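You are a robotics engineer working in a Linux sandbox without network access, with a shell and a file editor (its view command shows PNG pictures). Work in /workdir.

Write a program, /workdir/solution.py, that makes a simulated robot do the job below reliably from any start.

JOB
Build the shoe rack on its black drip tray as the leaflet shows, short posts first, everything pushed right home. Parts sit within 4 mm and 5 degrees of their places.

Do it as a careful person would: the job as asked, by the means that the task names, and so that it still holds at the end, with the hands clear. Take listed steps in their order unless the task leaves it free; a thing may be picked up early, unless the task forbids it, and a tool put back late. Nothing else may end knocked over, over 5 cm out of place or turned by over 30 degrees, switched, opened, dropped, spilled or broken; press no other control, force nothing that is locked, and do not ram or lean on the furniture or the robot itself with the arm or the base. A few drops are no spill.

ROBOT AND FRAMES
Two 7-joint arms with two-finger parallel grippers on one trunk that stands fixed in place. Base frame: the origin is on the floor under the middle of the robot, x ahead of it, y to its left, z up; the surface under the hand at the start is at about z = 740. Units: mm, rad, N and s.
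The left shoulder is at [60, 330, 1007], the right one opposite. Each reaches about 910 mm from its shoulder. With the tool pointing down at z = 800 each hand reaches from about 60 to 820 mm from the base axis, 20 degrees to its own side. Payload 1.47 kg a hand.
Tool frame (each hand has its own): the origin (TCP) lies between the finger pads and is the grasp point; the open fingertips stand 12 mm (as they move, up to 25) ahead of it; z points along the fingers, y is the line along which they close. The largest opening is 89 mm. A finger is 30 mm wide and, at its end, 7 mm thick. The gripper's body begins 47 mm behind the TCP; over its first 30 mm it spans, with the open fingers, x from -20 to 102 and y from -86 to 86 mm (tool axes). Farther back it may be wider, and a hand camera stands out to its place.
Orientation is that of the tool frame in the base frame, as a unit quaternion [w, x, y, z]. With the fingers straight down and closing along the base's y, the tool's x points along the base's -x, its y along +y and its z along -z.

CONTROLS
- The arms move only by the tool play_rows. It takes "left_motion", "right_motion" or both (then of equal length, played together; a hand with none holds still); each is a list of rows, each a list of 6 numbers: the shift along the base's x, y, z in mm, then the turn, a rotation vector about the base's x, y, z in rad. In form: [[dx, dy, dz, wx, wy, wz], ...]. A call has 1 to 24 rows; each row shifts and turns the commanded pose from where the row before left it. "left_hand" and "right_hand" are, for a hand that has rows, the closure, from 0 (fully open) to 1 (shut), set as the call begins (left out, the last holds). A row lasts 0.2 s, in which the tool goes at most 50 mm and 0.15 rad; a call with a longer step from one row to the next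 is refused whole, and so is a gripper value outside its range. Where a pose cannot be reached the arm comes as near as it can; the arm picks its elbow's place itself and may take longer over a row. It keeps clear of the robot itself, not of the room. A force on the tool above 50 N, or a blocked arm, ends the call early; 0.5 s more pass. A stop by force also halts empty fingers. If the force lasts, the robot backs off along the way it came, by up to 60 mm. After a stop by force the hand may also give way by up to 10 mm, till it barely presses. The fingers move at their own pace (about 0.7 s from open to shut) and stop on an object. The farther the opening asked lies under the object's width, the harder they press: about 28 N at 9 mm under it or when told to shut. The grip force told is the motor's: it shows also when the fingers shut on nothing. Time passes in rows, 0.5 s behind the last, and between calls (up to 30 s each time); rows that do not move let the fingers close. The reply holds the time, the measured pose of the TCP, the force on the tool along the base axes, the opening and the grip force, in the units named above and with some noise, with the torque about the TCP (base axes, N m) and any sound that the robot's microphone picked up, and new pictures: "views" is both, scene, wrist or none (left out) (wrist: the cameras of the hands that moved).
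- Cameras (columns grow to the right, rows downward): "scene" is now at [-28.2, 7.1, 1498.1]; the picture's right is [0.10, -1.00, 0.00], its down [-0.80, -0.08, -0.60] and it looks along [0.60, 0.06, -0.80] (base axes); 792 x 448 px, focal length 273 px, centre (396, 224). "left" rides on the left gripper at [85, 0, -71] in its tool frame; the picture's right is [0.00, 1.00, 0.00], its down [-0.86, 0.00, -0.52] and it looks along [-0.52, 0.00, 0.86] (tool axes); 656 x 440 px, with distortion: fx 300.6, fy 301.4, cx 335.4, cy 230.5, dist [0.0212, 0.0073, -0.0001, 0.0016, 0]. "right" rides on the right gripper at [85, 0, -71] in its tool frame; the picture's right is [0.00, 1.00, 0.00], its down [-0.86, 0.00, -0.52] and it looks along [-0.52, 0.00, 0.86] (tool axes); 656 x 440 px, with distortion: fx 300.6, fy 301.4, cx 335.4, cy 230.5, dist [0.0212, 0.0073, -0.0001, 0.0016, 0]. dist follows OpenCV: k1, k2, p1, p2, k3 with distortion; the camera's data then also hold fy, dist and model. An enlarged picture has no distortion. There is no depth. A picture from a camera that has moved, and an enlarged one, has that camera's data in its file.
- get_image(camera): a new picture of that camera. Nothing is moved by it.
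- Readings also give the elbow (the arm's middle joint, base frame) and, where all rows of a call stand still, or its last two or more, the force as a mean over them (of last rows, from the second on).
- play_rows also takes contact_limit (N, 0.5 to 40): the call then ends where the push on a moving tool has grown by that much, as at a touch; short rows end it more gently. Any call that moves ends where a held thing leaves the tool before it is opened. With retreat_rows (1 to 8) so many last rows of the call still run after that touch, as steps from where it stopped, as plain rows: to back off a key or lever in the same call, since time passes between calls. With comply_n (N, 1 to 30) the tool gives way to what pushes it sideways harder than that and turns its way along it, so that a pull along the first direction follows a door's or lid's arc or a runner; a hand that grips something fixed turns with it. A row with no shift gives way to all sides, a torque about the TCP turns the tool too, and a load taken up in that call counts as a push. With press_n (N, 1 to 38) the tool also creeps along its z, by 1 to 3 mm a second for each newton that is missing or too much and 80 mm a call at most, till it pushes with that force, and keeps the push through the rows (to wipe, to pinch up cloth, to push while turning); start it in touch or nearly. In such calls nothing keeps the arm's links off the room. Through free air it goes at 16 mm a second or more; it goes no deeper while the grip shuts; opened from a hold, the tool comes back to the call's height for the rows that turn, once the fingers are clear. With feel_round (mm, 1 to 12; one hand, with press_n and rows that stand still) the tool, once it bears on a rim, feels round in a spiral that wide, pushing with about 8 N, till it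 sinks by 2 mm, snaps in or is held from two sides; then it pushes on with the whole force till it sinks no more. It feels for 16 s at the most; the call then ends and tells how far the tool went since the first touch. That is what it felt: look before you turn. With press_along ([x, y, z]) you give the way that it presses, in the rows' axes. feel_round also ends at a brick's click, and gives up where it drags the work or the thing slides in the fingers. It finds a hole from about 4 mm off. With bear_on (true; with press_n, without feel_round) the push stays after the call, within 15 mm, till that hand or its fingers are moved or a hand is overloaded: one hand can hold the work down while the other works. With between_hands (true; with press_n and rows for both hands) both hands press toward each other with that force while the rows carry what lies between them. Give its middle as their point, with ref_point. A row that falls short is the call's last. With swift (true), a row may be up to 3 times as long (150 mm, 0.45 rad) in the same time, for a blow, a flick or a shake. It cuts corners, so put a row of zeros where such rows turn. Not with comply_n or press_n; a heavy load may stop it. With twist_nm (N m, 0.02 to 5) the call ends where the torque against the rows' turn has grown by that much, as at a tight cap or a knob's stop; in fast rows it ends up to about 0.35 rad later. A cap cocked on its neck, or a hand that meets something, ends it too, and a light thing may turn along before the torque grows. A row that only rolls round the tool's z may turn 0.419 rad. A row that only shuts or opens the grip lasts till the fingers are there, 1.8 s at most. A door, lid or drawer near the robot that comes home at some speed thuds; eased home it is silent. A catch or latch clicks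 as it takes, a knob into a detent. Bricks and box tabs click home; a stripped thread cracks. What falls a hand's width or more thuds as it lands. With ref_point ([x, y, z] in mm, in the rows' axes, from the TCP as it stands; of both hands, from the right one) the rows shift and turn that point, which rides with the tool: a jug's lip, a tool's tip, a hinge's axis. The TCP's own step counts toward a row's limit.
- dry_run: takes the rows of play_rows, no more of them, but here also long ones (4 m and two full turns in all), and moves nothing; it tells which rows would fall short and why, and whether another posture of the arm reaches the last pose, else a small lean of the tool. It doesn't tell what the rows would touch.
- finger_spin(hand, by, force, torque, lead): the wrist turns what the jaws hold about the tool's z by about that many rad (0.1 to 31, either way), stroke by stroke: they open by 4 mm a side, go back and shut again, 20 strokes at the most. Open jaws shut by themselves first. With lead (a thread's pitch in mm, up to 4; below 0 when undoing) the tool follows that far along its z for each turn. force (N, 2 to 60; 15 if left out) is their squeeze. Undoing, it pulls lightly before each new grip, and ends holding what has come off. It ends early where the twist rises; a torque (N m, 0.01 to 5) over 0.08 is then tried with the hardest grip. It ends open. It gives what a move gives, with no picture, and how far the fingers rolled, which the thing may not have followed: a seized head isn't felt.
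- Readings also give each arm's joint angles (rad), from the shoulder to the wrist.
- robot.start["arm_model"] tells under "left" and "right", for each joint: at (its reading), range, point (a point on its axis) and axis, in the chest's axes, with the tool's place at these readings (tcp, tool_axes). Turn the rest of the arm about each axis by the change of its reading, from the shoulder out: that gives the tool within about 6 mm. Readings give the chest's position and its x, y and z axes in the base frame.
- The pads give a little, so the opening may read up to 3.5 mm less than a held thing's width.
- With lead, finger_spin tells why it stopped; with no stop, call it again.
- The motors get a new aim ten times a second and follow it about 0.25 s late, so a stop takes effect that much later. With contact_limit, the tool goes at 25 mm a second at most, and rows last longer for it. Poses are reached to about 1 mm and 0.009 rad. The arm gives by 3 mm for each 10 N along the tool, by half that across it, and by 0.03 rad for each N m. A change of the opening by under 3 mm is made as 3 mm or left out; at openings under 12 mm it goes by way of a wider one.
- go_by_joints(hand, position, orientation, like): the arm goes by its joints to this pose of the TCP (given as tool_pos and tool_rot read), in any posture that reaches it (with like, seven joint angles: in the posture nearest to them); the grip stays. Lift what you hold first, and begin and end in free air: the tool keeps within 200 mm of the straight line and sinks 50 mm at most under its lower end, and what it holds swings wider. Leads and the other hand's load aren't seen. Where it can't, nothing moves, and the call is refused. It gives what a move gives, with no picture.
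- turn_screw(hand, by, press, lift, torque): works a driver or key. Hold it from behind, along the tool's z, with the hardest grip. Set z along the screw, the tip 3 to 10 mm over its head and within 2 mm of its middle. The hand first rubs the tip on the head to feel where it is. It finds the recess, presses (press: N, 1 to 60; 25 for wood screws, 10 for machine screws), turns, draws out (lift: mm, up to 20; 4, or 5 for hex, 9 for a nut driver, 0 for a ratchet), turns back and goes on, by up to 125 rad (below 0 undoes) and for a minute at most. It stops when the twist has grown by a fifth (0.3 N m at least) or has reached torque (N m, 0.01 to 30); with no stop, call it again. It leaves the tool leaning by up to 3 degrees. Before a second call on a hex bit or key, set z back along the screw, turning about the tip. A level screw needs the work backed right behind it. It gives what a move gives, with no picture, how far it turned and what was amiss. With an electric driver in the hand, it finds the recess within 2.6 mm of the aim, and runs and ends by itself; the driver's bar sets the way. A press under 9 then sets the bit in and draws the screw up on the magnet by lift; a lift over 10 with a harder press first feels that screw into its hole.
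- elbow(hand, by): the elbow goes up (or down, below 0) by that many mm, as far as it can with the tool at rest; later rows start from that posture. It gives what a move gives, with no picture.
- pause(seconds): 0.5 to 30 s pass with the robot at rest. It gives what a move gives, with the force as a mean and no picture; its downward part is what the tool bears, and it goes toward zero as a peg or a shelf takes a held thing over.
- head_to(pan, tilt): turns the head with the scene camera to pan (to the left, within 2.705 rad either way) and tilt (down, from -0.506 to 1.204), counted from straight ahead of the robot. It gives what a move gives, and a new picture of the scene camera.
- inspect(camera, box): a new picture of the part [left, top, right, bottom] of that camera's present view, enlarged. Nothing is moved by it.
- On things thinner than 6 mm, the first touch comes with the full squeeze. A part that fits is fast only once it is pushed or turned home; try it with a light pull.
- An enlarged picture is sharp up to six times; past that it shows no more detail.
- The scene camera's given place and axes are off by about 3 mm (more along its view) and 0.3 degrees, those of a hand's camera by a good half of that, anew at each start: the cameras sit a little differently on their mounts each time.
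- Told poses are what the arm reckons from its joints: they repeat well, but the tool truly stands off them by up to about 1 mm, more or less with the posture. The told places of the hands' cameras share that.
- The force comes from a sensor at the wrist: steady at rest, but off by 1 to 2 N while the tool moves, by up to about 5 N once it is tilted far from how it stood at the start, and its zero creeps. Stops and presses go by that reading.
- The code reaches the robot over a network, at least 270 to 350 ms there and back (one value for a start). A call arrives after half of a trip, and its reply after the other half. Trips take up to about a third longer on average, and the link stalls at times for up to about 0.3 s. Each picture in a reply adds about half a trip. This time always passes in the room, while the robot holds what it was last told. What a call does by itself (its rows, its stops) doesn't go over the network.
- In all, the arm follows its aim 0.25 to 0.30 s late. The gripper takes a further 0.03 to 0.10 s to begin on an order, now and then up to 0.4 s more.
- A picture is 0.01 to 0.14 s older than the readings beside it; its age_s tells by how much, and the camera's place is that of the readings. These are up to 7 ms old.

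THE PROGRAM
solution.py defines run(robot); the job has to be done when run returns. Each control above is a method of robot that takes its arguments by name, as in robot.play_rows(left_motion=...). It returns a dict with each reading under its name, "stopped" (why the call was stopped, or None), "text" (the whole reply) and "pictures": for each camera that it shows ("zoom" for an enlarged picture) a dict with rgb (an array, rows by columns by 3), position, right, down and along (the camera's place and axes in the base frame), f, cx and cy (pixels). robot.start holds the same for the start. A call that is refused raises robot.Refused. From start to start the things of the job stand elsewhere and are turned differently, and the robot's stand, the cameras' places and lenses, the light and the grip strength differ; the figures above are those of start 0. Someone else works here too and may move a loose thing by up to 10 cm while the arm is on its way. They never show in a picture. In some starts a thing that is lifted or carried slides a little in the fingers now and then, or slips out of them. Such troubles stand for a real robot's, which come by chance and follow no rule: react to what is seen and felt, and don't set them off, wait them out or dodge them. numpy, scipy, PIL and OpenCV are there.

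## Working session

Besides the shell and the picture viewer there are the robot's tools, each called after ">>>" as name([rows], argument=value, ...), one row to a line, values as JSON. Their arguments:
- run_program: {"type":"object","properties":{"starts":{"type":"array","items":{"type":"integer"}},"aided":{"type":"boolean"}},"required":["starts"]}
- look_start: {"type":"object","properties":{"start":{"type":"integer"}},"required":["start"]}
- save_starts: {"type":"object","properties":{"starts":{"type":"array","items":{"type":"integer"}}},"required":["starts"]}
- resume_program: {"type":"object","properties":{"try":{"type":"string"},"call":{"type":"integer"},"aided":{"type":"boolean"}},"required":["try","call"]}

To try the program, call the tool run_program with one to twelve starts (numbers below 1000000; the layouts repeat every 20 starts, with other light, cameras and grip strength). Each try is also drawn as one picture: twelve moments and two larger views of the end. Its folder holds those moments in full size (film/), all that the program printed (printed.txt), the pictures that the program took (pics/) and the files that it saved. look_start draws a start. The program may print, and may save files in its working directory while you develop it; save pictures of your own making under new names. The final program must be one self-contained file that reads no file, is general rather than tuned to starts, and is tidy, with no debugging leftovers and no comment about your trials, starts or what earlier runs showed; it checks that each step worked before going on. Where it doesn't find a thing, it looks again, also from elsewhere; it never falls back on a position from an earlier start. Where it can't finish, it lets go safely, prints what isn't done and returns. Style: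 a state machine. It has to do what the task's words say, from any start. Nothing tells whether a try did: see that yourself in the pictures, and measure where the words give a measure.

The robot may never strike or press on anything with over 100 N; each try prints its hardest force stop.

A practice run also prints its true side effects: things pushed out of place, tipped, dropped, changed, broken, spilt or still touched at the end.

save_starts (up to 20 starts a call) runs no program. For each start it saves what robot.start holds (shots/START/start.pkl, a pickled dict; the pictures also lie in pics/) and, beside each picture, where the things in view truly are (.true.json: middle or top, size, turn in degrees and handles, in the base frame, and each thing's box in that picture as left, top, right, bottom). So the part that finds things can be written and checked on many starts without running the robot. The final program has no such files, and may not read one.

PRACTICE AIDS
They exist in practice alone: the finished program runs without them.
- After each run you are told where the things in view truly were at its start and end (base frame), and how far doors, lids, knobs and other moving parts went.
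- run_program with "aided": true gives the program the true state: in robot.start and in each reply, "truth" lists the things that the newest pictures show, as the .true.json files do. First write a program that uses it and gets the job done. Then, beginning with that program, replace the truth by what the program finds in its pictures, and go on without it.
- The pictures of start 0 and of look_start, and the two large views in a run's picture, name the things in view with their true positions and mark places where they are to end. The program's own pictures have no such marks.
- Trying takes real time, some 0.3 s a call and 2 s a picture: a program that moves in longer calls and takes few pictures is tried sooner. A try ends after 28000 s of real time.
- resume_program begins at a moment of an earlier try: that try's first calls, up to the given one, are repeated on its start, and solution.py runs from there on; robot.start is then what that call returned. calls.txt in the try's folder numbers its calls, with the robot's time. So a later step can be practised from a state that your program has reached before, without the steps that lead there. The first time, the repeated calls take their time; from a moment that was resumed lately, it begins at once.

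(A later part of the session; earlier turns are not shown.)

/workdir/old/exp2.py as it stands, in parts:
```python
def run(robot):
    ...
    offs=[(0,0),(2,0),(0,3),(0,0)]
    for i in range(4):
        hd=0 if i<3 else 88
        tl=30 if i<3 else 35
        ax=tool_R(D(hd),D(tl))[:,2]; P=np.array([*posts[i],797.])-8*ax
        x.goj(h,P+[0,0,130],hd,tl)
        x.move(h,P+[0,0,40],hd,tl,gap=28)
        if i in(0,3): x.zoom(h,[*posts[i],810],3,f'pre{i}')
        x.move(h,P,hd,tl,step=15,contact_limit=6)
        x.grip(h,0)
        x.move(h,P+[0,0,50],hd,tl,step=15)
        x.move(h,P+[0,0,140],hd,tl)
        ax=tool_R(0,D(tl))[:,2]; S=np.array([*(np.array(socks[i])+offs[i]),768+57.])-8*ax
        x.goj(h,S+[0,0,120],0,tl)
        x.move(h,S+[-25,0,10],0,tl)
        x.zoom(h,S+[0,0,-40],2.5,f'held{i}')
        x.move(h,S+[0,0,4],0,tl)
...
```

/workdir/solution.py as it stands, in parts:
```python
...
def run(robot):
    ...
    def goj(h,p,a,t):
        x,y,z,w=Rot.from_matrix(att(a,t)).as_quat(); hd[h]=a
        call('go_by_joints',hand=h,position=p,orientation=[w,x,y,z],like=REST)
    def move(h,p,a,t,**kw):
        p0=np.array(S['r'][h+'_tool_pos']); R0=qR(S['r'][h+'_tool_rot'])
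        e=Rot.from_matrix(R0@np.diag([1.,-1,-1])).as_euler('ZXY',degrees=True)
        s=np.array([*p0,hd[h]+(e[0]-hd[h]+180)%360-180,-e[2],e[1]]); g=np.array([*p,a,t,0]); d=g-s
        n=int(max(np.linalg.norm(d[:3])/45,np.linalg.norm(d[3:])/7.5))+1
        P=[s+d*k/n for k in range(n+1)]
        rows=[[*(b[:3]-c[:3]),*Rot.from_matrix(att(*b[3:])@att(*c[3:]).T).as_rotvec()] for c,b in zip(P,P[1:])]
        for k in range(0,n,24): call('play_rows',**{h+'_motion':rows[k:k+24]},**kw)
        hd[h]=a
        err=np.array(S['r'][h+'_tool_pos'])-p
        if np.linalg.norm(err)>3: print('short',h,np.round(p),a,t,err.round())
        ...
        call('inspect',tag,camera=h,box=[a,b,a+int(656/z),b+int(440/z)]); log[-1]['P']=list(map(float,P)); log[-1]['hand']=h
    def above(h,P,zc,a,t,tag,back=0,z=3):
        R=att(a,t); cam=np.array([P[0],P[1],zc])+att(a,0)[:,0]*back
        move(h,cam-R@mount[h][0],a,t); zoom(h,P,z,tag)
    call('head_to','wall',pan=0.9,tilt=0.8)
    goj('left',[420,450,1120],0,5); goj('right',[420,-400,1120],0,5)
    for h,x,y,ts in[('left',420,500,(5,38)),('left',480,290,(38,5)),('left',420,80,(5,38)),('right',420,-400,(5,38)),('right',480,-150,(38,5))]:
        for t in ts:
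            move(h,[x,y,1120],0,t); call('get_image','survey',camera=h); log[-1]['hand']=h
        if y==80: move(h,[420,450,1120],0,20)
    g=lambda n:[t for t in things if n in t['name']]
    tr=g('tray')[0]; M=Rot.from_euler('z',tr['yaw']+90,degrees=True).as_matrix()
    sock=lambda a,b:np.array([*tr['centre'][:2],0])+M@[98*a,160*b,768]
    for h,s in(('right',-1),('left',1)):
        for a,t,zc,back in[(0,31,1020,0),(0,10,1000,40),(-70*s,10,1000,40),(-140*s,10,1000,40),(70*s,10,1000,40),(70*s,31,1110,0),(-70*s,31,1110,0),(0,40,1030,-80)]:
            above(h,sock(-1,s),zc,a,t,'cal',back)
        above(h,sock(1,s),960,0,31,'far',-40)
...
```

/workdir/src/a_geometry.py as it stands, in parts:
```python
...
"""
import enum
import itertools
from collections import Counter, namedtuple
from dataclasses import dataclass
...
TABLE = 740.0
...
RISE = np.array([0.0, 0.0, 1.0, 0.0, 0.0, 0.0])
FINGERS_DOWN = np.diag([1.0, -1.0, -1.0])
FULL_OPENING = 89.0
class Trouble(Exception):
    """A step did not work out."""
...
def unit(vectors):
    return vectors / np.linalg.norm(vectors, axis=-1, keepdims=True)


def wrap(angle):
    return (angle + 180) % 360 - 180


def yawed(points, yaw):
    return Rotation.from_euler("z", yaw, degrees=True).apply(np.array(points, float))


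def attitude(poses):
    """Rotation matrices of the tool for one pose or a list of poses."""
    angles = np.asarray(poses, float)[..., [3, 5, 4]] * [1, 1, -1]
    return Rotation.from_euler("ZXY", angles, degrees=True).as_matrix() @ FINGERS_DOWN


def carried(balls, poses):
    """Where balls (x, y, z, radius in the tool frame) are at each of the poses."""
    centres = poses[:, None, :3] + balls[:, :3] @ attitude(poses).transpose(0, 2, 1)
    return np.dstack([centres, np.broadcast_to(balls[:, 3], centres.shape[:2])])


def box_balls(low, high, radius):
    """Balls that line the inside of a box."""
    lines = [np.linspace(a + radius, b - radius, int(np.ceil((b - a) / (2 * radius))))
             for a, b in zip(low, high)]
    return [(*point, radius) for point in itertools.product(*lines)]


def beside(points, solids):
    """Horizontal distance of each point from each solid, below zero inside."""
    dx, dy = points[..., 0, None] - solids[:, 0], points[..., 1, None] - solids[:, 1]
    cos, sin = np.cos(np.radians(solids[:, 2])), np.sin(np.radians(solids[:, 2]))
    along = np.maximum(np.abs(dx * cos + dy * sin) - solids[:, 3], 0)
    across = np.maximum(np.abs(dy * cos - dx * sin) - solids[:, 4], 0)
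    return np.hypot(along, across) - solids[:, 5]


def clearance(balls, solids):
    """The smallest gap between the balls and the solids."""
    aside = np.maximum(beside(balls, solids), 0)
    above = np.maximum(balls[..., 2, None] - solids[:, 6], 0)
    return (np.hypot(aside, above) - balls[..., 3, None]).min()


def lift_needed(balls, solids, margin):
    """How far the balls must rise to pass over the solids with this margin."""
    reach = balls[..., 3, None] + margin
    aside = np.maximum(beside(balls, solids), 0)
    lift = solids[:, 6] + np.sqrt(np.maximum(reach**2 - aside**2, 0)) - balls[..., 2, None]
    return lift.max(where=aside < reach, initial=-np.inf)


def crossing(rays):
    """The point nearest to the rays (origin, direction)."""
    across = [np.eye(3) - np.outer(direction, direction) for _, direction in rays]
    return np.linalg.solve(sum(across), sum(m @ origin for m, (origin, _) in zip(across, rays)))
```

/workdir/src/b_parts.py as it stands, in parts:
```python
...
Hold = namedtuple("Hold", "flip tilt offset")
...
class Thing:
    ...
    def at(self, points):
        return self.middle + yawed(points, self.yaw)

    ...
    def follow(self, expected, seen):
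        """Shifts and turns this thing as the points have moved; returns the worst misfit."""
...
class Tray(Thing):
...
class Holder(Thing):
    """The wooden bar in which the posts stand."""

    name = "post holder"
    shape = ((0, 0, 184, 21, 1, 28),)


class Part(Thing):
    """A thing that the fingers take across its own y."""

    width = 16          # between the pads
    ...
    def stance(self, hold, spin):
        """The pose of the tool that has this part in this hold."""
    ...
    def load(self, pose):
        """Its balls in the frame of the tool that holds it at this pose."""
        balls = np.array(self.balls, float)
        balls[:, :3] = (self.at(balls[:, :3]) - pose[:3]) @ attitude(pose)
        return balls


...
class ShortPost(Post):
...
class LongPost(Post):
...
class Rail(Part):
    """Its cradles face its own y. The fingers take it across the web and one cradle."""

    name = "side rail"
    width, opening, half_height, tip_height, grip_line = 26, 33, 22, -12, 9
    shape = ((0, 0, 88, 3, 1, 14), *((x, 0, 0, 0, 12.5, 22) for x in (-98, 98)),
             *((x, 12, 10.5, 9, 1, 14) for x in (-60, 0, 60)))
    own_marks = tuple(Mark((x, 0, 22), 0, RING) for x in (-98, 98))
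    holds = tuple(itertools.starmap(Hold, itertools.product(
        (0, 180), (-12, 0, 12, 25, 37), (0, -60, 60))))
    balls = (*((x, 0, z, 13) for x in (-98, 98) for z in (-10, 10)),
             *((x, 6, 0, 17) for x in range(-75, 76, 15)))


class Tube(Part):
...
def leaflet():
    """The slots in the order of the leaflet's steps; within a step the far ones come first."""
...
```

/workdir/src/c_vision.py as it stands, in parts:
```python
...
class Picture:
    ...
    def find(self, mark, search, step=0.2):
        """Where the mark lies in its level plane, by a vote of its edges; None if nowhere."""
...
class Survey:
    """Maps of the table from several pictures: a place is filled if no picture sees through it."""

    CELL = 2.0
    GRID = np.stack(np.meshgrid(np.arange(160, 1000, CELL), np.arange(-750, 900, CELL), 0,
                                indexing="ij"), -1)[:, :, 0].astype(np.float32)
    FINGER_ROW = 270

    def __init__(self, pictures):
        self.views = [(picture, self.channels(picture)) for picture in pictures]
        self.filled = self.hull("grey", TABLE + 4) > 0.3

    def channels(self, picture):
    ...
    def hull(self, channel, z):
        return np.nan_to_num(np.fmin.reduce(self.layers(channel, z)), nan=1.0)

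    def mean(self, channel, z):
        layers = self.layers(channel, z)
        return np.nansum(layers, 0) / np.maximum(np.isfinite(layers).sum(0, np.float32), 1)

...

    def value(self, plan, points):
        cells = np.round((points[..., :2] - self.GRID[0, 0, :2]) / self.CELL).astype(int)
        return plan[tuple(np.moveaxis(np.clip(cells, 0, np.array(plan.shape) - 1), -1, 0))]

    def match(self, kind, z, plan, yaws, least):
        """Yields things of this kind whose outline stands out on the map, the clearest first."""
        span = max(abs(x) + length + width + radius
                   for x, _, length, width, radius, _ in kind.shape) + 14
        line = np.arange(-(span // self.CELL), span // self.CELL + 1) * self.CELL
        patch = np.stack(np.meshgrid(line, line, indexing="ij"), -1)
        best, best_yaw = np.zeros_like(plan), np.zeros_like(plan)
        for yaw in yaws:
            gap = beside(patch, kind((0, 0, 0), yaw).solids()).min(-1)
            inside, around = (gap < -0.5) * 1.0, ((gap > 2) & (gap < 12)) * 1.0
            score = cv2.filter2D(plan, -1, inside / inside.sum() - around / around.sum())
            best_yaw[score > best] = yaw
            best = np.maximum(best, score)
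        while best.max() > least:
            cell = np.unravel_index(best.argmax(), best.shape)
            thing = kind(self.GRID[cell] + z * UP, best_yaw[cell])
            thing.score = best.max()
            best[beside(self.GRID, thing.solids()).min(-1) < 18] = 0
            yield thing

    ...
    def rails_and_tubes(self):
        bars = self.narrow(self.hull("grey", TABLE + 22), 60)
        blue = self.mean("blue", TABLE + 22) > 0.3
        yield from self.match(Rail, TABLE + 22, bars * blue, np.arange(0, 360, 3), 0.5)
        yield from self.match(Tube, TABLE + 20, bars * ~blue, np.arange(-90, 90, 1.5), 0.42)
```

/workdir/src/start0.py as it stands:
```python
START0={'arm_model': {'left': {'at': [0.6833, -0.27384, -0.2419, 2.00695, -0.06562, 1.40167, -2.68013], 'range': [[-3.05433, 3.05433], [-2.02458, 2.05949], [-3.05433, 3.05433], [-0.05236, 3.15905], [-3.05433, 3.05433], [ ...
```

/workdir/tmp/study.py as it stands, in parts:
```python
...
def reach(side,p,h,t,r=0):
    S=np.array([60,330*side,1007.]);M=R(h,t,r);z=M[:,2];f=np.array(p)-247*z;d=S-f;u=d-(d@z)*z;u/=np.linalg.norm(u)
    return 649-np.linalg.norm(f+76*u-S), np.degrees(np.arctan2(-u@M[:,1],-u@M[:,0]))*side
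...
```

```bash
cd /workdir && python3 - <<'E'
s=open('src/a_geometry.py').read()
a=s.index('def box_balls'); b=s.index('def beside')
s=s[:a]+'''def box_balls(low, high, spacing):
    """Small balls that cover the faces of a box."""
    lines = [np.linspace(a, b, int(np.ceil((b - a) / spacing)) + 1) for a, b in zip(low, high)]
    return [(*point, spacing / 8) for point in itertools.product(*lines)
            if any(value in ends for value, ends in zip(point, zip(low, high)))]


'''+s[b:]
s=s.replace("import enum\n","import enum\nimport functools\n")
open('src/a_geometry.py','w').write(s)
s=open('src/b_parts.py').read()
s=s.replace('''    holds = tuple(itertools.starmap(Hold, itertools.product(
        (0, 180), (-12, 0, 12, 25, 37), (0, -60, 60))))
''','''    holds = tuple(Hold(flip, tilt, offset) for flip in (0, 180) for tilt in (-12, 0, 12, 25, 37)
                  for offset in (0, -60, 60) if tilt < 30 or offset >= 0)
''')
s=s.replace('''    shape = ((0, 0, 184, 21, 1, 28),)
''','''    shape = ((0, 0, 184, 21, 1, 28),)

    def posts(self, kind):
        """A post of this kind in each hole."""
        return [kind(self.at((44.5 * (hole - 3.5), 0, kind.half_height))) for hole in range(8)]
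''')
open('src/b_parts.py','w').write(s)
E
cat > src/d_hand.py <<'E'
# ---------------------------------------------------------------------------------- hands

@functools.cache
def gripper_balls(opening):
    """The gripper with its camera, in the tool frame."""
    pad, tip = opening / 2, 24.5 - 12.5 * (max(opening - 20, 0) / 69) ** 2
    link = np.linspace((pad + 11, tip - 45), (min(pad + 44, 78), -50), 6)
    finger = np.array([*box_balls((-15, pad + 1, tip - 15), (15, pad + 7, tip - 1), 8),
                       *box_balls((-15, pad + 1, tip - 50), (15, pad + 13, tip - 15), 12),
                       *((x, y, z, 10) for x in (-8, 8) for y, z in (*link, (link[-1, 0], -66)))])
    return np.array([*finger, *finger * [1, -1, 1, 1],
                     *box_balls((-23, -52, -77), (23, 52, -48), 13),
                     *box_balls((-53, -20, -110), (-30, 20, -73), 13),
                     *box_balls((70, -16, -97), (108, 16, -58), 13),
                     *((0, y, z, 38) for y in (-20, 20) for z in (-95, -125)),
                     *((0, 0, z, 50) for z in (-160, -200, -240))])


class Hand:
    """One arm with its gripper and wrist camera."""

    STRETCH, FOLD = 649, 185            # how far the wrist can be from the shoulder
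    TWIST = (-170, 115)                 # of the left hand from straight out; the right mirrors it
    REST = [1.3, -1.0, -0.9, 1.9, -0.8, 1.9, 0.3]
    MARGIN = 18

    def __init__(self, robot, name):
        self.robot, self.name = robot, name
        self.side = 1 if name == "left" else -1
        self.reading = dict(robot.start)
        self.shoulder = np.add(robot.start["chest position"], (60, 330 * self.side, 0))
        self.home = np.array([400, 500 * self.side, 1120, 0, 10, 0], float)
        self.heading = 0.0
        self.at_home = False
        self.load = None                # balls of the held part in the tool frame
        self.camera = Picture(robot.start["pictures"][name])
        self.mount = (self.camera.eye - self.pose[:3]) @ attitude(self.pose)
        self.view_axes = self.camera.axes @ attitude(self.pose)
        self.mount_error = None         # shift and rotation vector in the tool frame

    @property
    def pose(self):
        w, x, y, z = self.reading[f"{self.name}_tool_rot"]
        turn = Rotation.from_matrix(Rotation.from_quat([x, y, z, w]).as_matrix() @ FINGERS_DOWN)
        heading, roll, nod = turn.as_euler("ZXY", degrees=True)
        heading = self.heading + wrap(heading - self.heading)
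        return np.array([*self.reading[f"{self.name}_tool_pos"], heading, -nod, roll])

    @property
    def opening(self):
        return self.reading[f"{self.name}_finger_gap"]

    # What the arm can reach, and the room that it takes.

    def azimuth(self, poses):
        offset = poses[..., :2] - self.shoulder[:2]
        return np.degrees(np.arctan2(offset[..., 1], offset[..., 0]))

    def twist(self, poses):
        middle = np.mean(self.TWIST)
        return middle + wrap(self.side * (poses[..., 3] - self.azimuth(poses)) - middle)

    def unwound(self, pose):
        """The same pose, with the heading that lies within the wrist's range."""
        return np.array([*pose[:3], self.azimuth(pose) + self.side * self.twist(pose), *pose[4:]])

    def wrist(self, poses):
        along = attitude(poses)[:, :, 2]
        flange = poses[:, :3] - 247 * along
        back = self.shoulder - flange
        return flange + 76 * unit(back - along * (back * along).sum(1, keepdims=True))

    def spare(self, poses):
        """How much farther out and how much farther in the wrist could go."""
        offset = self.wrist(poses) - self.shoulder
        from_base = np.hypot(np.hypot(offset[:, 0], offset[:, 1]), np.maximum(offset[:, 2], 0))
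        return self.STRETCH - np.linalg.norm(offset, axis=1), from_base - self.FOLD

    def strain(self, poses):
        """How awkward each pose is for the arm; infinite if out of reach."""
        (outward, inward), twist = self.spare(poses), self.twist(poses)
        strain = (np.maximum(60 - outward, 0) + np.maximum(50 - inward, 0)) / 30
        strain += ((twist - np.mean(self.TWIST) / 2) / 120) ** 2
        reachable = (outward > 12) & (inward > 0) & (twist > self.TWIST[0]) & (twist < self.TWIST[1])
        return np.where(reachable, strain, np.inf)

    def tool_balls(self):
        balls = gripper_balls(round(self.opening))
        return balls if self.load is None else np.vstack([balls, self.load])

    def body(self, poses, balls):
        """The tool's balls at each pose, with the wrist and the lowest that the forearm can lie."""
        wrist = self.wrist(poses)
        back = unit(self.shoulder - wrist)
        arm = [np.c_[wrist + step * back, np.full(len(poses), 68)] for step in (0, 60, 120, 180)]
        return np.hstack([carried(balls, poses), np.stack(arm, 1)])

    # Moving.

    def call(self, control, **arguments):
        try:
            reply = getattr(self.robot, control)(**arguments)
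        except self.robot.Refused as refusal:
            raise Trouble(f"{control} was refused: {refusal}") from refusal
        self.reading.update(reply)
        return reply

    def play(self, rows, **options):
        """Plays rows; returns whether they ended early at a touch that was allowed for."""
        self.at_home = False
        for first in range(0, len(rows), 24):
            motion = np.array(rows[first:first + 24], float).tolist()
            stopped = self.call("play_rows", **{f"{self.name}_motion": motion}, **options)["stopped"]
            self.heading = self.pose[3]
            if self.load is not None and self.opening < 10:
                self.load = None
                raise Trouble("the part slipped out of the fingers")
            if stopped and not options.keys() & {"contact_limit", "press_n"}:
                raise Trouble(f"the {self.name} arm was stopped: {stopped}")
            if stopped:
                return True
        return False

    def glide(self, path, **options):
        """Goes through the poses, starting and ending gently."""
        path = np.vstack([self.pose, path])
        steps = np.abs(np.diff(path, axis=0))
        lengths = np.maximum(np.linalg.norm(steps[:, :3], axis=1) / 34, steps[:, 3:].sum(1) / 5.8)
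        marks = np.r_[0, np.cumsum(lengths)]
        share = np.linspace(0, 1, int(marks[-1]) + 2)
        eased = (share - 0.4 * np.sin(2 * np.pi * share) / (2 * np.pi)) * marks[-1]
        poses = np.array([np.interp(eased, marks, column) for column in path.T]).T
        turns = attitude(poses[1:]) @ attitude(poses[:-1]).transpose(0, 2, 1)
        rows = np.hstack([np.diff(poses[:, :3], axis=0), Rotation.from_matrix(turns).as_rotvec()])
        return self.play(rows, **options)

    def travel(self, goal, solids):
        """Goes up, round the shoulder and over everything, to the goal or to just above it."""
        start, goal = self.pose, self.unwound(goal)
        path = np.linspace(start, goal, 16)
        angle = np.radians(np.linspace(*self.azimuth(path[[0, -1]]), len(path)))
        outward = np.c_[np.cos(angle), np.sin(angle)]
        radius = np.linspace(*np.hypot(*(path[[0, -1], :2] - self.shoulder[:2]).T), len(path))
        for _ in range(3):
            path[:, :2] = self.shoulder[:2] + radius[:, None] * outward
            balls = self.body(path, self.tool_balls())
            level = max(pose[2] + lift_needed(b, solids, self.MARGIN) for pose, b in zip(path, balls))
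            path[:, 2] = np.maximum(np.linspace(start[2], goal[2], len(path)), level)
            far, near = self.spare(path[1:-1])
            radius[1:-1] += np.maximum(-near, 0) - np.maximum(12 - far, 0)
        if path[0, 2] > start[2] + 3:
            self.glide(path[:1])
        self.glide(path[1:])
        if np.linalg.norm(self.pose[:3] - path[-1, :3]) > 8:
            raise Trouble(f"the {self.name} arm fell short of its goal")

    def line_up(self, goal, solids):
        """Comes to rest exactly above the goal."""
        self.travel(goal, solids)
        above = self.unwound(goal)
        above[2] = self.pose[2]
        self.glide([above])

    def lower(self, z, limit):
        """Goes straight down to this height or till it touches; returns whether it touched."""
        drop = self.pose[2] - z
        count = int(abs(drop) / 10) + 1
        return self.play([[0, 0, -drop / count, 0, 0, 0]] * count, contact_limit=limit)

    def press(self, force, **options):
        self.play([[0] * 6] * 3, press_n=force, press_along=[0, 0, -1], **options)

    def open_to(self, opening):
        self.play([[0] * 6], **{f"{self.name}_hand": 1 - opening / FULL_OPENING})

    def rise(self, solids):
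        """Goes straight up till the hand is clear, and opens it wide if it is empty."""
        balls = self.tool_balls()
        if self.load is None:
            balls = np.vstack([balls, gripper_balls(FULL_OPENING)])
        lift = lift_needed(self.body(self.pose[None], balls), solids, self.MARGIN)
        if lift > 1:
            self.glide([self.pose + lift * RISE])
        if self.load is None and self.opening < FULL_OPENING - 5:
            self.open_to(FULL_OPENING)

    def go_home(self, solids=None):
        """Parks the arm in its usual posture, by way of rows when the solids are known."""
        if self.at_home:
            return
        if solids is not None:
            self.rise(solids)
            self.travel(self.home, solids)
        x, y, z, w = Rotation.from_matrix(attitude(self.home)).as_quat().tolist()
        self.call("go_by_joints", hand=self.name, position=self.home[:3].tolist(),
                  orientation=[w, x, y, z], like=self.REST)
        self.heading, self.at_home = self.home[3], True

    # Looking.

    def viewpoint(self, point, work, solids, slant):
        """A pose with the angles of the working pose that has a free, steep view of the point."""
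        turn, line = attitude(work), np.arange(-210, 211, 15)
        offsets = np.array(list(itertools.product(line, line, range(130, 420, 30))), float)
        poses = np.tile(work, (len(offsets), 1))
        poses[:, :3] = point + offsets - turn @ self.mount
        sights = -offsets @ turn
        local = sights @ self.view_axes.T
        framed = (np.abs(local[:, :2]) + 35 < local[:, 2:] * [1.0, 0.68]).all(1)
        cost = (offsets[:, 2] / 150 + np.linalg.norm(poses[:, :2] - work[:2], axis=1) / 400
                + 4 * np.linalg.norm(offsets[:, :2] / offsets[:, 2:] - slant, axis=1)
                + self.strain(poses) / 4)
        balls = self.tool_balls()
        screen = balls[:, :3] - self.mount
        ahead = screen @ self.view_axes[2] > 35
        screen, sizes = screen[ahead], balls[ahead, 3]
        distances = np.linalg.norm(screen, axis=1)
        usable = np.flatnonzero(framed & np.isfinite(cost))
        for index in usable[np.argsort(cost[usable])]:
            distance = np.linalg.norm(sights[index])
            apart = np.linalg.norm(unit(screen) - sights[index] / distance, axis=1)
            if (apart < (sizes + 3) / distances + 19 / distance).any():
                continue
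            ray = np.c_[point + np.outer(np.arange(30, 200, 10), unit(offsets[index])), np.zeros(17)]
            if (clearance(ray, solids) > 9
                    and clearance(self.body(poses[[index]], balls), solids) > self.MARGIN + 3):
                return poses[index]
        raise Trouble(f"the {self.name} camera has no free view of {np.round(point)}")

    def corrected(self, data):
        picture = Picture(data)
        if self.mount_error is not None:
            turn = attitude(self.pose)
            picture.eye += turn @ self.mount_error[:3]
            picture.axes = Rotation.from_rotvec(turn @ self.mount_error[3:]).apply(picture.axes)
        return picture

    def picture(self):
        return self.corrected(self.call("get_image", camera=self.name)["pictures"][self.name])

    def close_up(self, point, work, solids, slant=(0, 0), span=50):
        """Moves the camera over the point and takes an enlarged picture of its surroundings."""
        self.travel(self.viewpoint(point, work, solids, slant), solids)
        local = self.view_axes @ ((point - self.pose[:3]) @ attitude(self.pose) - self.mount)
        size = np.array(self.camera.rgb.shape[1::-1])
        half = size * np.clip(self.camera.focal[0] * span / local[2] / size[1], 0.09, 0.5)
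        centre = self.camera.centre + self.camera.focal * local[:2] / local[2]
        centre = np.clip(centre, half, size - half)
        box = np.r_[centre - half, centre + half].round().astype(int).tolist()
        return self.corrected(self.call("inspect", camera=self.name, box=box)["pictures"]["zoom"])

    def sight(self, mark, work, solids, slant=(0, 0)):
        """Finds the mark, from another side if need be; returns the camera's place and the mark's."""
        for aside, search in (((0, 0), 14), ((-0.2, -0.2 * self.side), 22)):
            picture = self.close_up(mark.point, work, solids, np.add(slant, aside), search + 32)
            point = picture.find(mark, search)
            if point is not None:
                return picture.eye, point
        raise Trouble(f"nothing is to be seen where expected at {np.round(mark.point)}")

    def calibrate(self, mark, solids):
        """Finds how the camera really sits on the hand, from views of one mark from many sides."""
        views = []
        for twist, tilt, slant in ((0, 30, 0), (70, 25, 0), (70, 8, 0.3), (0, 8, -0.3),
                                   (-70, 30, -0.3), (-70, 8, 0), (-140, 8, 0)):
            work = np.array([*mark.point, self.azimuth(mark.point) + self.side * twist, tilt, 0])
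            eye, point = self.sight(mark, work, solids, yawed((slant, 0, 0), work[3])[:2])
            views.append((attitude(self.pose), eye, point))
            mark = mark._replace(point=point)

        def misfit(guess):
            error, target = guess[:6], mark.point + guess[6:]
            misses = []
            for turn, eye, point in views:
                ray = unit(Rotation.from_rotvec(turn @ error[3:]).apply(point - eye))
                misses.append(np.cross(target - eye - turn @ error[:3], ray) / 0.15)
            return np.r_[np.ravel(misses), error / np.repeat([1.2, 0.002], 3), guess[8] / 0.7]

        fit = least_squares(misfit, np.zeros(9), x_scale="jac")
        self.fit = fit
        if np.abs(fit.fun).max() > 10:
            raise Trouble(f"the {self.name} camera's views of the tray disagree")
        self.mount_error = fit.x[:6]


E
cat > src/e_job.py <<'E'
# ---------------------------------------------------------------------------------- the job

class State(enum.Enum):
    SURVEY = "survey"
    CALIBRATE = "calibrate"
    COUNT_POSTS = "count_posts"
    PLAN = "plan"
    FETCH = "fetch"
    AIM = "aim"
    SEAT = "seat"
    CHECK = "check"
    PUT_BACK = "put_back"
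    FINISH = "finish"
    DONE = "done"


@dataclass
class Move:
    """One part's way from where it is to a slot or, with no slot, to a handier place."""

    cost: float
    hand: Hand
    hold: Hold
    part: Part
    take: Spin
    goal: Part
    put: Spin
    slot: Slot = None


class Builder:
    MOST_TROUBLES = 14
    TABLE_TOP = (500, 0, 0, 900, 1500, 0, TABLE)
    # Where each hand stops for the survey: x, y toward its own side, and two tilts.
    STATIONS = {"left": ((400, 500, 5, 44), (490, 290, 44, 5), (420, 80, 5, 44)),
                "right": ((420, 400, 5, 44), (490, 150, 44, 5))}

    def __init__(self, robot):
        self.hands = [Hand(robot, "left"), Hand(robot, "right")]
        self.todo = list(leaflet())
        self.built = []
        self.loose = []
        self.tray = self.holder = self.map = self.move = None
        self.troubles = 0
        self.failures = Counter()

    def run(self):
        state = State.SURVEY
        while state is not State.DONE:
            try:
                state = getattr(self, state.value)()
            except Trouble as trouble:
                print(f"{state.value}: {trouble}")
                state = self.recover(state)

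    def recover(self, failed):
        """The state to go on with after trouble."""
        self.troubles += 1
        if failed is State.FINISH:
            return State.DONE
        move = self.move
        if move is not None:
            self.failures[move.hand, type(move.part), move.hold] += 1
            if move.hand.load is not None and failed is not State.PUT_BACK:
                return State.PUT_BACK
        return State.SURVEY if self.troubles < self.MOST_TROUBLES else State.FINISH

    def solids(self, without=None):
        things = [self.tray, self.holder, *self.loose, *(s.part(self.tray) for s in self.built)]
        return np.vstack([self.TABLE_TOP, *(t.solids() for t in things
                                            if t is not None and t is not without)])

    def clear_hands(self):
        for hand in sorted(self.hands, key=lambda hand: hand.pose[2]):
            hand.go_home(None if self.tray is None else self.solids())

    # Finding things.

    def survey(self):
        """Maps the table with both wrist cameras, each time from slightly other places."""
        self.move = None
        self.clear_hands()
        shift = 25 * np.array([np.sin(2.4 * self.troubles), np.sin(1.3 * self.troubles)])
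        pictures = []
        for hand in self.hands:
            for x, y, *tilts in self.STATIONS[hand.name]:
                for tilt in tilts:
                    hand.glide([[x + shift[0], hand.side * y + shift[1], hand.home[2], 0, tilt, 0]])
                    pictures.append(hand.picture())
            hand.glide([hand.home])
        self.map = Survey(pictures)
        tray, holder = self.map.tray(), self.map.holder()
        if tray is None or holder is None:
            raise Trouble("the tray or the post holder is not to be seen")
        if self.tray is not None and abs(wrap(tray.yaw - self.tray.yaw)) > 90:
            tray.yaw += 180
        self.tray, self.holder = tray, holder
        self.loose = [part for part in self.map.rails_and_tubes()
                      if beside(part.middle, tray.solids()).min() > 0]
        if any(issubclass(slot.kind, Post) for slot in self.todo):
            self.loose += holder.posts(LongPost)
        return State.CALIBRATE

    def calibrate(self):
        for hand in self.hands:
            if hand.mount_error is None:
                self.clear_hands()
                socket = min(self.tray.marks(), key=lambda mark: np.linalg.norm(
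                    mark.point[:2] - (520, 150 * hand.side)))
                hand.calibrate(socket, self.solids())
        return State.COUNT_POSTS

    def count_posts(self):
        """Looks which holes of the holder have a long post, a short one or none."""
        if any(issubclass(slot.kind, Post) for slot in self.todo):
            self.clear_hands()
            hand, solids, found = self.hands[0], self.solids(), []
            for posts in zip(self.holder.posts(LongPost), self.holder.posts(ShortPost)):
                top = posts[0].marks()[0].point
                picture = hand.close_up(top, np.r_[top, 0, 10, 0], solids, span=55)
                for post in posts:
                    mark = post.marks()[0]
                    point = picture.find(mark, 14)
                    if point is not None:
                        post.follow([mark.point], [point])
                        found.append(post)
                        break
            self.loose = [part for part in self.loose if not isinstance(part, Post)] + found
        return State.PLAN

    def pin_down(self, thing, marks, work, tolerance):
        """Corrects a thing's place by close looks at marks that go with it."""
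        solids = self.solids()
        seen = [self.move.hand.sight(mark, work, solids)[1] for mark in marks]
        if thing.follow([mark.point for mark in marks], seen) > tolerance:
            raise Trouble(f"what is seen does not fit the {thing.name}")

    # Planning.

    def grips(self, site, without=None):
        """For each hand and hold that suits a part at this site: its cost and the best spin."""
        solids = self.solids(without)
        ceiling = solids[:, 6].max() + Hand.MARGIN + site.half_height - site.middle[2]
        solids = solids[beside(site.middle, solids) < 450]
        wall = self.map.left_edge + 60
        balls = gripper_balls(site.opening)
        best = {}
        for hold in site.holds:
            poses = np.array([site.stance(hold, spin) for spin in site.spins])
            taste = ((hold.tilt - 25) / 35) ** 2 + abs(hold.offset) / 60 + np.abs(poses[:, 5]) / 50
            for hand in self.hands:
                costs = taste + np.maximum(hand.strain(poses),
                                           hand.strain(poses + max(ceiling, 40) * RISE))
                costs += 2 * self.failures[hand, type(site), hold]
                for index in np.argsort(costs):
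                    least = best.get((hand, hold), (np.inf,))[0]
                    if costs[index] >= least:
                        break
                    body = hand.body(poses[[index]], balls)
                    gap = min(clearance(body, solids), wall - (body[..., 1] + body[..., 3]).max())
                    cost = costs[index] + max(9 - gap, 0) / 3
                    if gap > 1.5 and cost < least:
                        best[hand, hold] = cost, site.spins[index]
        return best

    @staticmethod
    def best_move(part, takes, goal, puts):
        moves = (Move(takes[key][0] + puts[key][0], *key, part, takes[key][1], goal, puts[key][1])
                 for key in takes if key in puts)
        return min(moves, key=lambda move: move.cost, default=None)

    def plan(self):
        """Chooses the part for the next slot, leaving suitable ones for the later slots."""
        if not self.todo:
            return State.FINISH
        self.move = None
        kind = self.todo[0].kind
        parts = [part for part in self.loose if type(part) is kind]
        if not parts:
            raise Trouble(f"no {kind.name} is to be seen")
        goals = [slot.part(self.tray) for slot in self.todo if slot.kind is kind][:len(parts)]
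        takes = [self.grips(part, without=part) for part in parts]
        puts = [self.grips(goal) for goal in goals]
        moves = [[self.best_move(*source, *target) for source in zip(parts, takes)]
                 for target in zip(goals, puts)]
        costs = np.array([[move.cost if move else 20.0 for move in row] for row in moves])
        costs[0] *= 1.5
        self.move = moves[0][linear_sum_assignment(costs)[1][0]]
        if self.move is None:
            self.move = self.detour(parts, takes, goals[0], puts[0])
        else:
            self.move.slot = self.todo[0]
        return State.FETCH

    def detour(self, parts, takes, goal, puts):
        """A move to a free spot on the table from which a part can go on to the goal."""
        kind, solids, options = type(goal), self.solids()[1:], []
        spots = [kind((x, y, TABLE + kind.half_height), yaw) for x in range(300, 800, 40)
                 for y in range(-500, 700, 40) for yaw in range(0, 360, 30)]
        spots.sort(key=lambda spot: np.linalg.norm(spot.middle[:2] - (450, 200)))
        for spot in spots:
            outline = spot.at(np.array(kind.balls)[:, :3])
            if self.map.room(outline) < 40 or beside(outline, solids).min() < 40:
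                continue
            grips = self.grips(spot)
            onward = self.best_move(spot, grips, goal, puts)
            if onward is not None:
                moves = (self.best_move(*source, spot, grips) for source in zip(parts, takes))
                options += [(move.cost + onward.cost, move) for move in moves if move]
            if len(options) > 60:
                break
        if not options:
            raise Trouble(f"neither hand can bring a {kind.name} to its place")
        return min(options, key=lambda option: option[0])[1]

    # Handling.

    def fetch(self):
        move = self.move
        hand, part = move.hand, move.part
        self.clear_hands()
        self.pin_down(part, part.marks(), part.stance(move.hold, move.take), 2.5)
        pose = part.stance(move.hold, move.take)
        hand.open_to(part.opening)
        hand.line_up(pose, self.solids())
        if hand.lower(pose[2], 6) and hand.pose[2] > pose[2] + 3:
            raise Trouble(f"the fingers met something above the {part.name}")
        hand.open_to(0)
        if abs(hand.opening - part.width) > 3:
            hand.open_to(part.opening)
            raise Trouble(f"the fingers did not close on the {part.name}")
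        self.loose.remove(part)
        hand.load = part.load(pose)
        hand.rise(self.solids())
        return State.AIM

    def aim(self):
        move = self.move
        if move.slot is not None:
            self.pin_down(self.tray, move.slot.marks(self.tray),
                          move.goal.stance(move.hold, move.put), 5)
            move.goal = move.slot.part(self.tray)
        return State.SEAT

    def set_down(self, part, spin, force):
        """Lowers the held part into this place and pushes; returns how much too high it stays."""
        hand, pose = self.move.hand, part.stance(self.move.hold, spin)
        hand.line_up(pose, self.solids())
        hand.lower(pose[2] - 1, 2.5)
        if hand.pose[2] - pose[2] > 8:
            hand.press(8, feel_round=4)
        hand.press(force)
        return hand.pose[2] - pose[2]

    def let_go(self):
        self.move.hand.load = None
        self.move.hand.open_to(self.move.part.opening)

    def seat(self):
        move = self.move
        height = self.set_down(move.goal, move.put, 14)
        if height > 7:
            raise Trouble(f"the {move.part.name} stays {height:.0f} mm above its seat")
        self.let_go()
        if move.slot is None:
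            self.loose.append(move.goal)
            return State.PLAN
        self.built.append(self.todo.pop(0))
        return State.CHECK

    def check(self):
        """Measures the height of the placed part from two sides."""
        hand, part, solids = self.move.hand, self.move.goal, self.solids()
        hand.rise(solids)
        work = part.stance(self.move.hold, self.move.put)
        for mark in part.marks():
            sights = [hand.sight(mark, work, solids, (-0.15, side)) for side in (-0.3, 0.3)]
            point = crossing([(eye, unit(seen - eye)) for eye, seen in sights])
            print("   check", np.round(point - mark.point, 1))
        print(f"{self.move.slot.label}: in place")
        return State.PLAN

    def put_back(self):
        self.set_down(self.move.part, self.move.take, 4)
        self.let_go()
        self.loose.append(self.move.part)
        return State.SURVEY if self.troubles < self.MOST_TROUBLES else State.FINISH

    def finish(self):
        print("Not done: " + ", ".join(slot.label for slot in self.todo) if self.todo
              else "The rack is built.")
        self.clear_hands()
        return State.DONE


def run(robot):
    Builder(robot).run()
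E
python3 - <<'E'
s=open('/workdir/src/c_vision.py').read()
s=s.replace('''        self.filled = self.hull("grey", TABLE + 4) > 0.3
''','''        bare = cv2.medianBlur((self.hull("grey", TABLE + 4) < 0.3).astype(np.uint8), 5)
        self.free = self.CELL * cv2.distanceTransform(bare, cv2.DIST_L2, 3)
        self.left_edge = self.GRID[self.free > 15][:, 1].max(initial=600) + 15
''')
a=s.index('    def value(self'); b=s.index('    def match(')
s=s[:a]+'''    def room(self, points):
        """How far the bare table reaches round all of these points."""
        cells = np.round((points[:, :2] - self.GRID[0, 0, :2]) / self.CELL).astype(int)
        return self.free[tuple(np.clip(cells, 0, np.array(self.free.shape) - 1).T)].min()

'''+s[b:]
open('/workdir/src/c_vision.py','w').write(s)
E
cat > t_plan.py <<'E'
import pickle,time,sys
exec(''.join(open(f'src/{n}.py').read() for n in('a_geometry','b_parts','c_vision','d_hand','e_job')))
L=pickle.load(open('tmp/layouts.pkl','rb'))
class Rb: pass
class Map:
    def __init__(s,B,T):
        s.left_edge=max(628,max(t['centre'][1] for t in T if 'rail' in t['name'])+68); s.S=B.solids()[1:]; s.x0=B.holder.middle[0]-50; s.leaf=B.tray.at((143,0,0))
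    def room(s,P):
        d=min(beside(P,s.S).min(),(s.left_edge-P[:,1]).min(),(P[:,0]-s.x0).min())
        return min(d,beside(P,np.array([[s.leaf[0]+150,s.leaf[1],0,150,200,0,0]])).min())
def setup(k):
    T=L[k]; r=Rb(); r.start=pickle.load(open(f'shots/{k}/start.pkl','rb')); B=Builder(r); g=lambda n:[t for t in T if n in t['name']]
    t=g('tray')[0]; B.tray=Tray([*t['centre'][:2],740],t['yaw']+90)
    P=np.array([t['centre'] for t in g('post')]); B.holder=Holder([*P.mean(0)[:2],740],g('post')[0]['yaw'])
    B.loose=[ShortPost(t['centre']) for t in g('short')]+[LongPost(t['centre']) for t in g('long')]
    B.loose+=[Rail(t['centre']-yawed((4.5,0,0),t['yaw']),t['yaw']-90) for t in g('rail')]
    t=max(g('tube'),key=lambda t:t['centre'][1]); B.loose+=[Tube(t['centre']+yawed((0,-43*i,0),t['yaw']),t['yaw']) for i in range(6)]
    B.map=Map(B,T); return B
if __name__=='__main__':
  for k in map(int,sys.argv[1:]):
    B=setup(k); t0=time.time(); o=[]
    while B.todo:
        try: B.plan()
        except Trouble as e: o.append(str(e)); break
        m=B.move; h=m.hand; a=m.part.stance(m.hold,m.take); b=m.goal.stance(m.hold,m.put); note=''
        try:
            h.reading[h.name+'_finger_gap']=89; h.load=None
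            for mk in m.part.marks(): h.viewpoint(mk.point,a,B.solids(),(0,0))
            B.loose.remove(m.part); h.load=m.part.load(a); h.reading[h.name+'_finger_gap']=m.part.width
            if m.slot:
                w=0
                for mk in m.slot.marks(B.tray):
                    v=h.viewpoint(mk.point,b,B.solids(),(0,0)); e=v[:3]+attitude(v)@h.mount-mk.point; w=max(w,np.hypot(*e[:2])/e[2])
                if w>.45: note+=f' slant{w:.1f}'
        except Trouble as e: note=' NOVIEW'
        o.append(f"{m.part.name.split()[-1][0] if m.slot else 'STAGE'}{h.name[0].upper()}{m.cost:.0f}"+(f"[{m.hold.tilt},{m.hold.offset},{h.twist(a):.0f}>{h.twist(b):.0f}]" if m.cost>3.5 else '')+note)
        if m.slot: B.built.append(B.todo.pop(0))
        else: B.loose.append(m.goal)
    print(k,f'{time.time()-t0:.0f}s',*o,flush=True)
E
(python3 t_plan.py 0 1 2 3 4 5 6 7 8 9 > tmp/p1.txt 2>&1 &) ; python3 t_plan.py 10 11 12 13 14 15 16 17 18 19 > tmp/p2.txt 2>&1; sleep 15; cat tmp/p1.txt tmp/p2.txt
```

```text
Traceback (most recent call last):
  File "/workdir/t_plan.py", line 21, in <module>
    B=setup(k); t0=time.time(); o=[]
  File "/workdir/t_plan.py", line 12, in setup
    T=L[k]; r=Rb(); r.start=pickle.load(open(f'shots/{k}/start.pkl','rb')); B=Builder(r); g=lambda n:[t for t in T if n in t['name']]
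                                                                              ~~~~~~~^^^
  File "<string>", line 735, in __init__
  File "<string>", line 447, in __init__
  File "<string>", line 285, in __init__
ValueError: The truth value of an array with more than one element is ambiguous. Use a.any() or a.all()
Traceback (most recent call last):
  File "/workdir/t_plan.py", line 21, in <module>
    B=setup(k); t0=time.time(); o=[]
  File "/workdir/t_plan.py", line 12, in setup
    T=L[k]; r=Rb(); r.start=pickle.load(open(f'shots/{k}/start.pkl','rb')); B=Builder(r); g=lambda n:[t for t in T if n in t['name']]
                                                                              ~~~~~~~^^^
  File "<string>", line 735, in __init__
  File "<string>", line 447, in __init__
  File "<string>", line 285, in __init__
ValueError: The truth value of an array with more than one element is ambiguous. Use a.any() or a.all()
```

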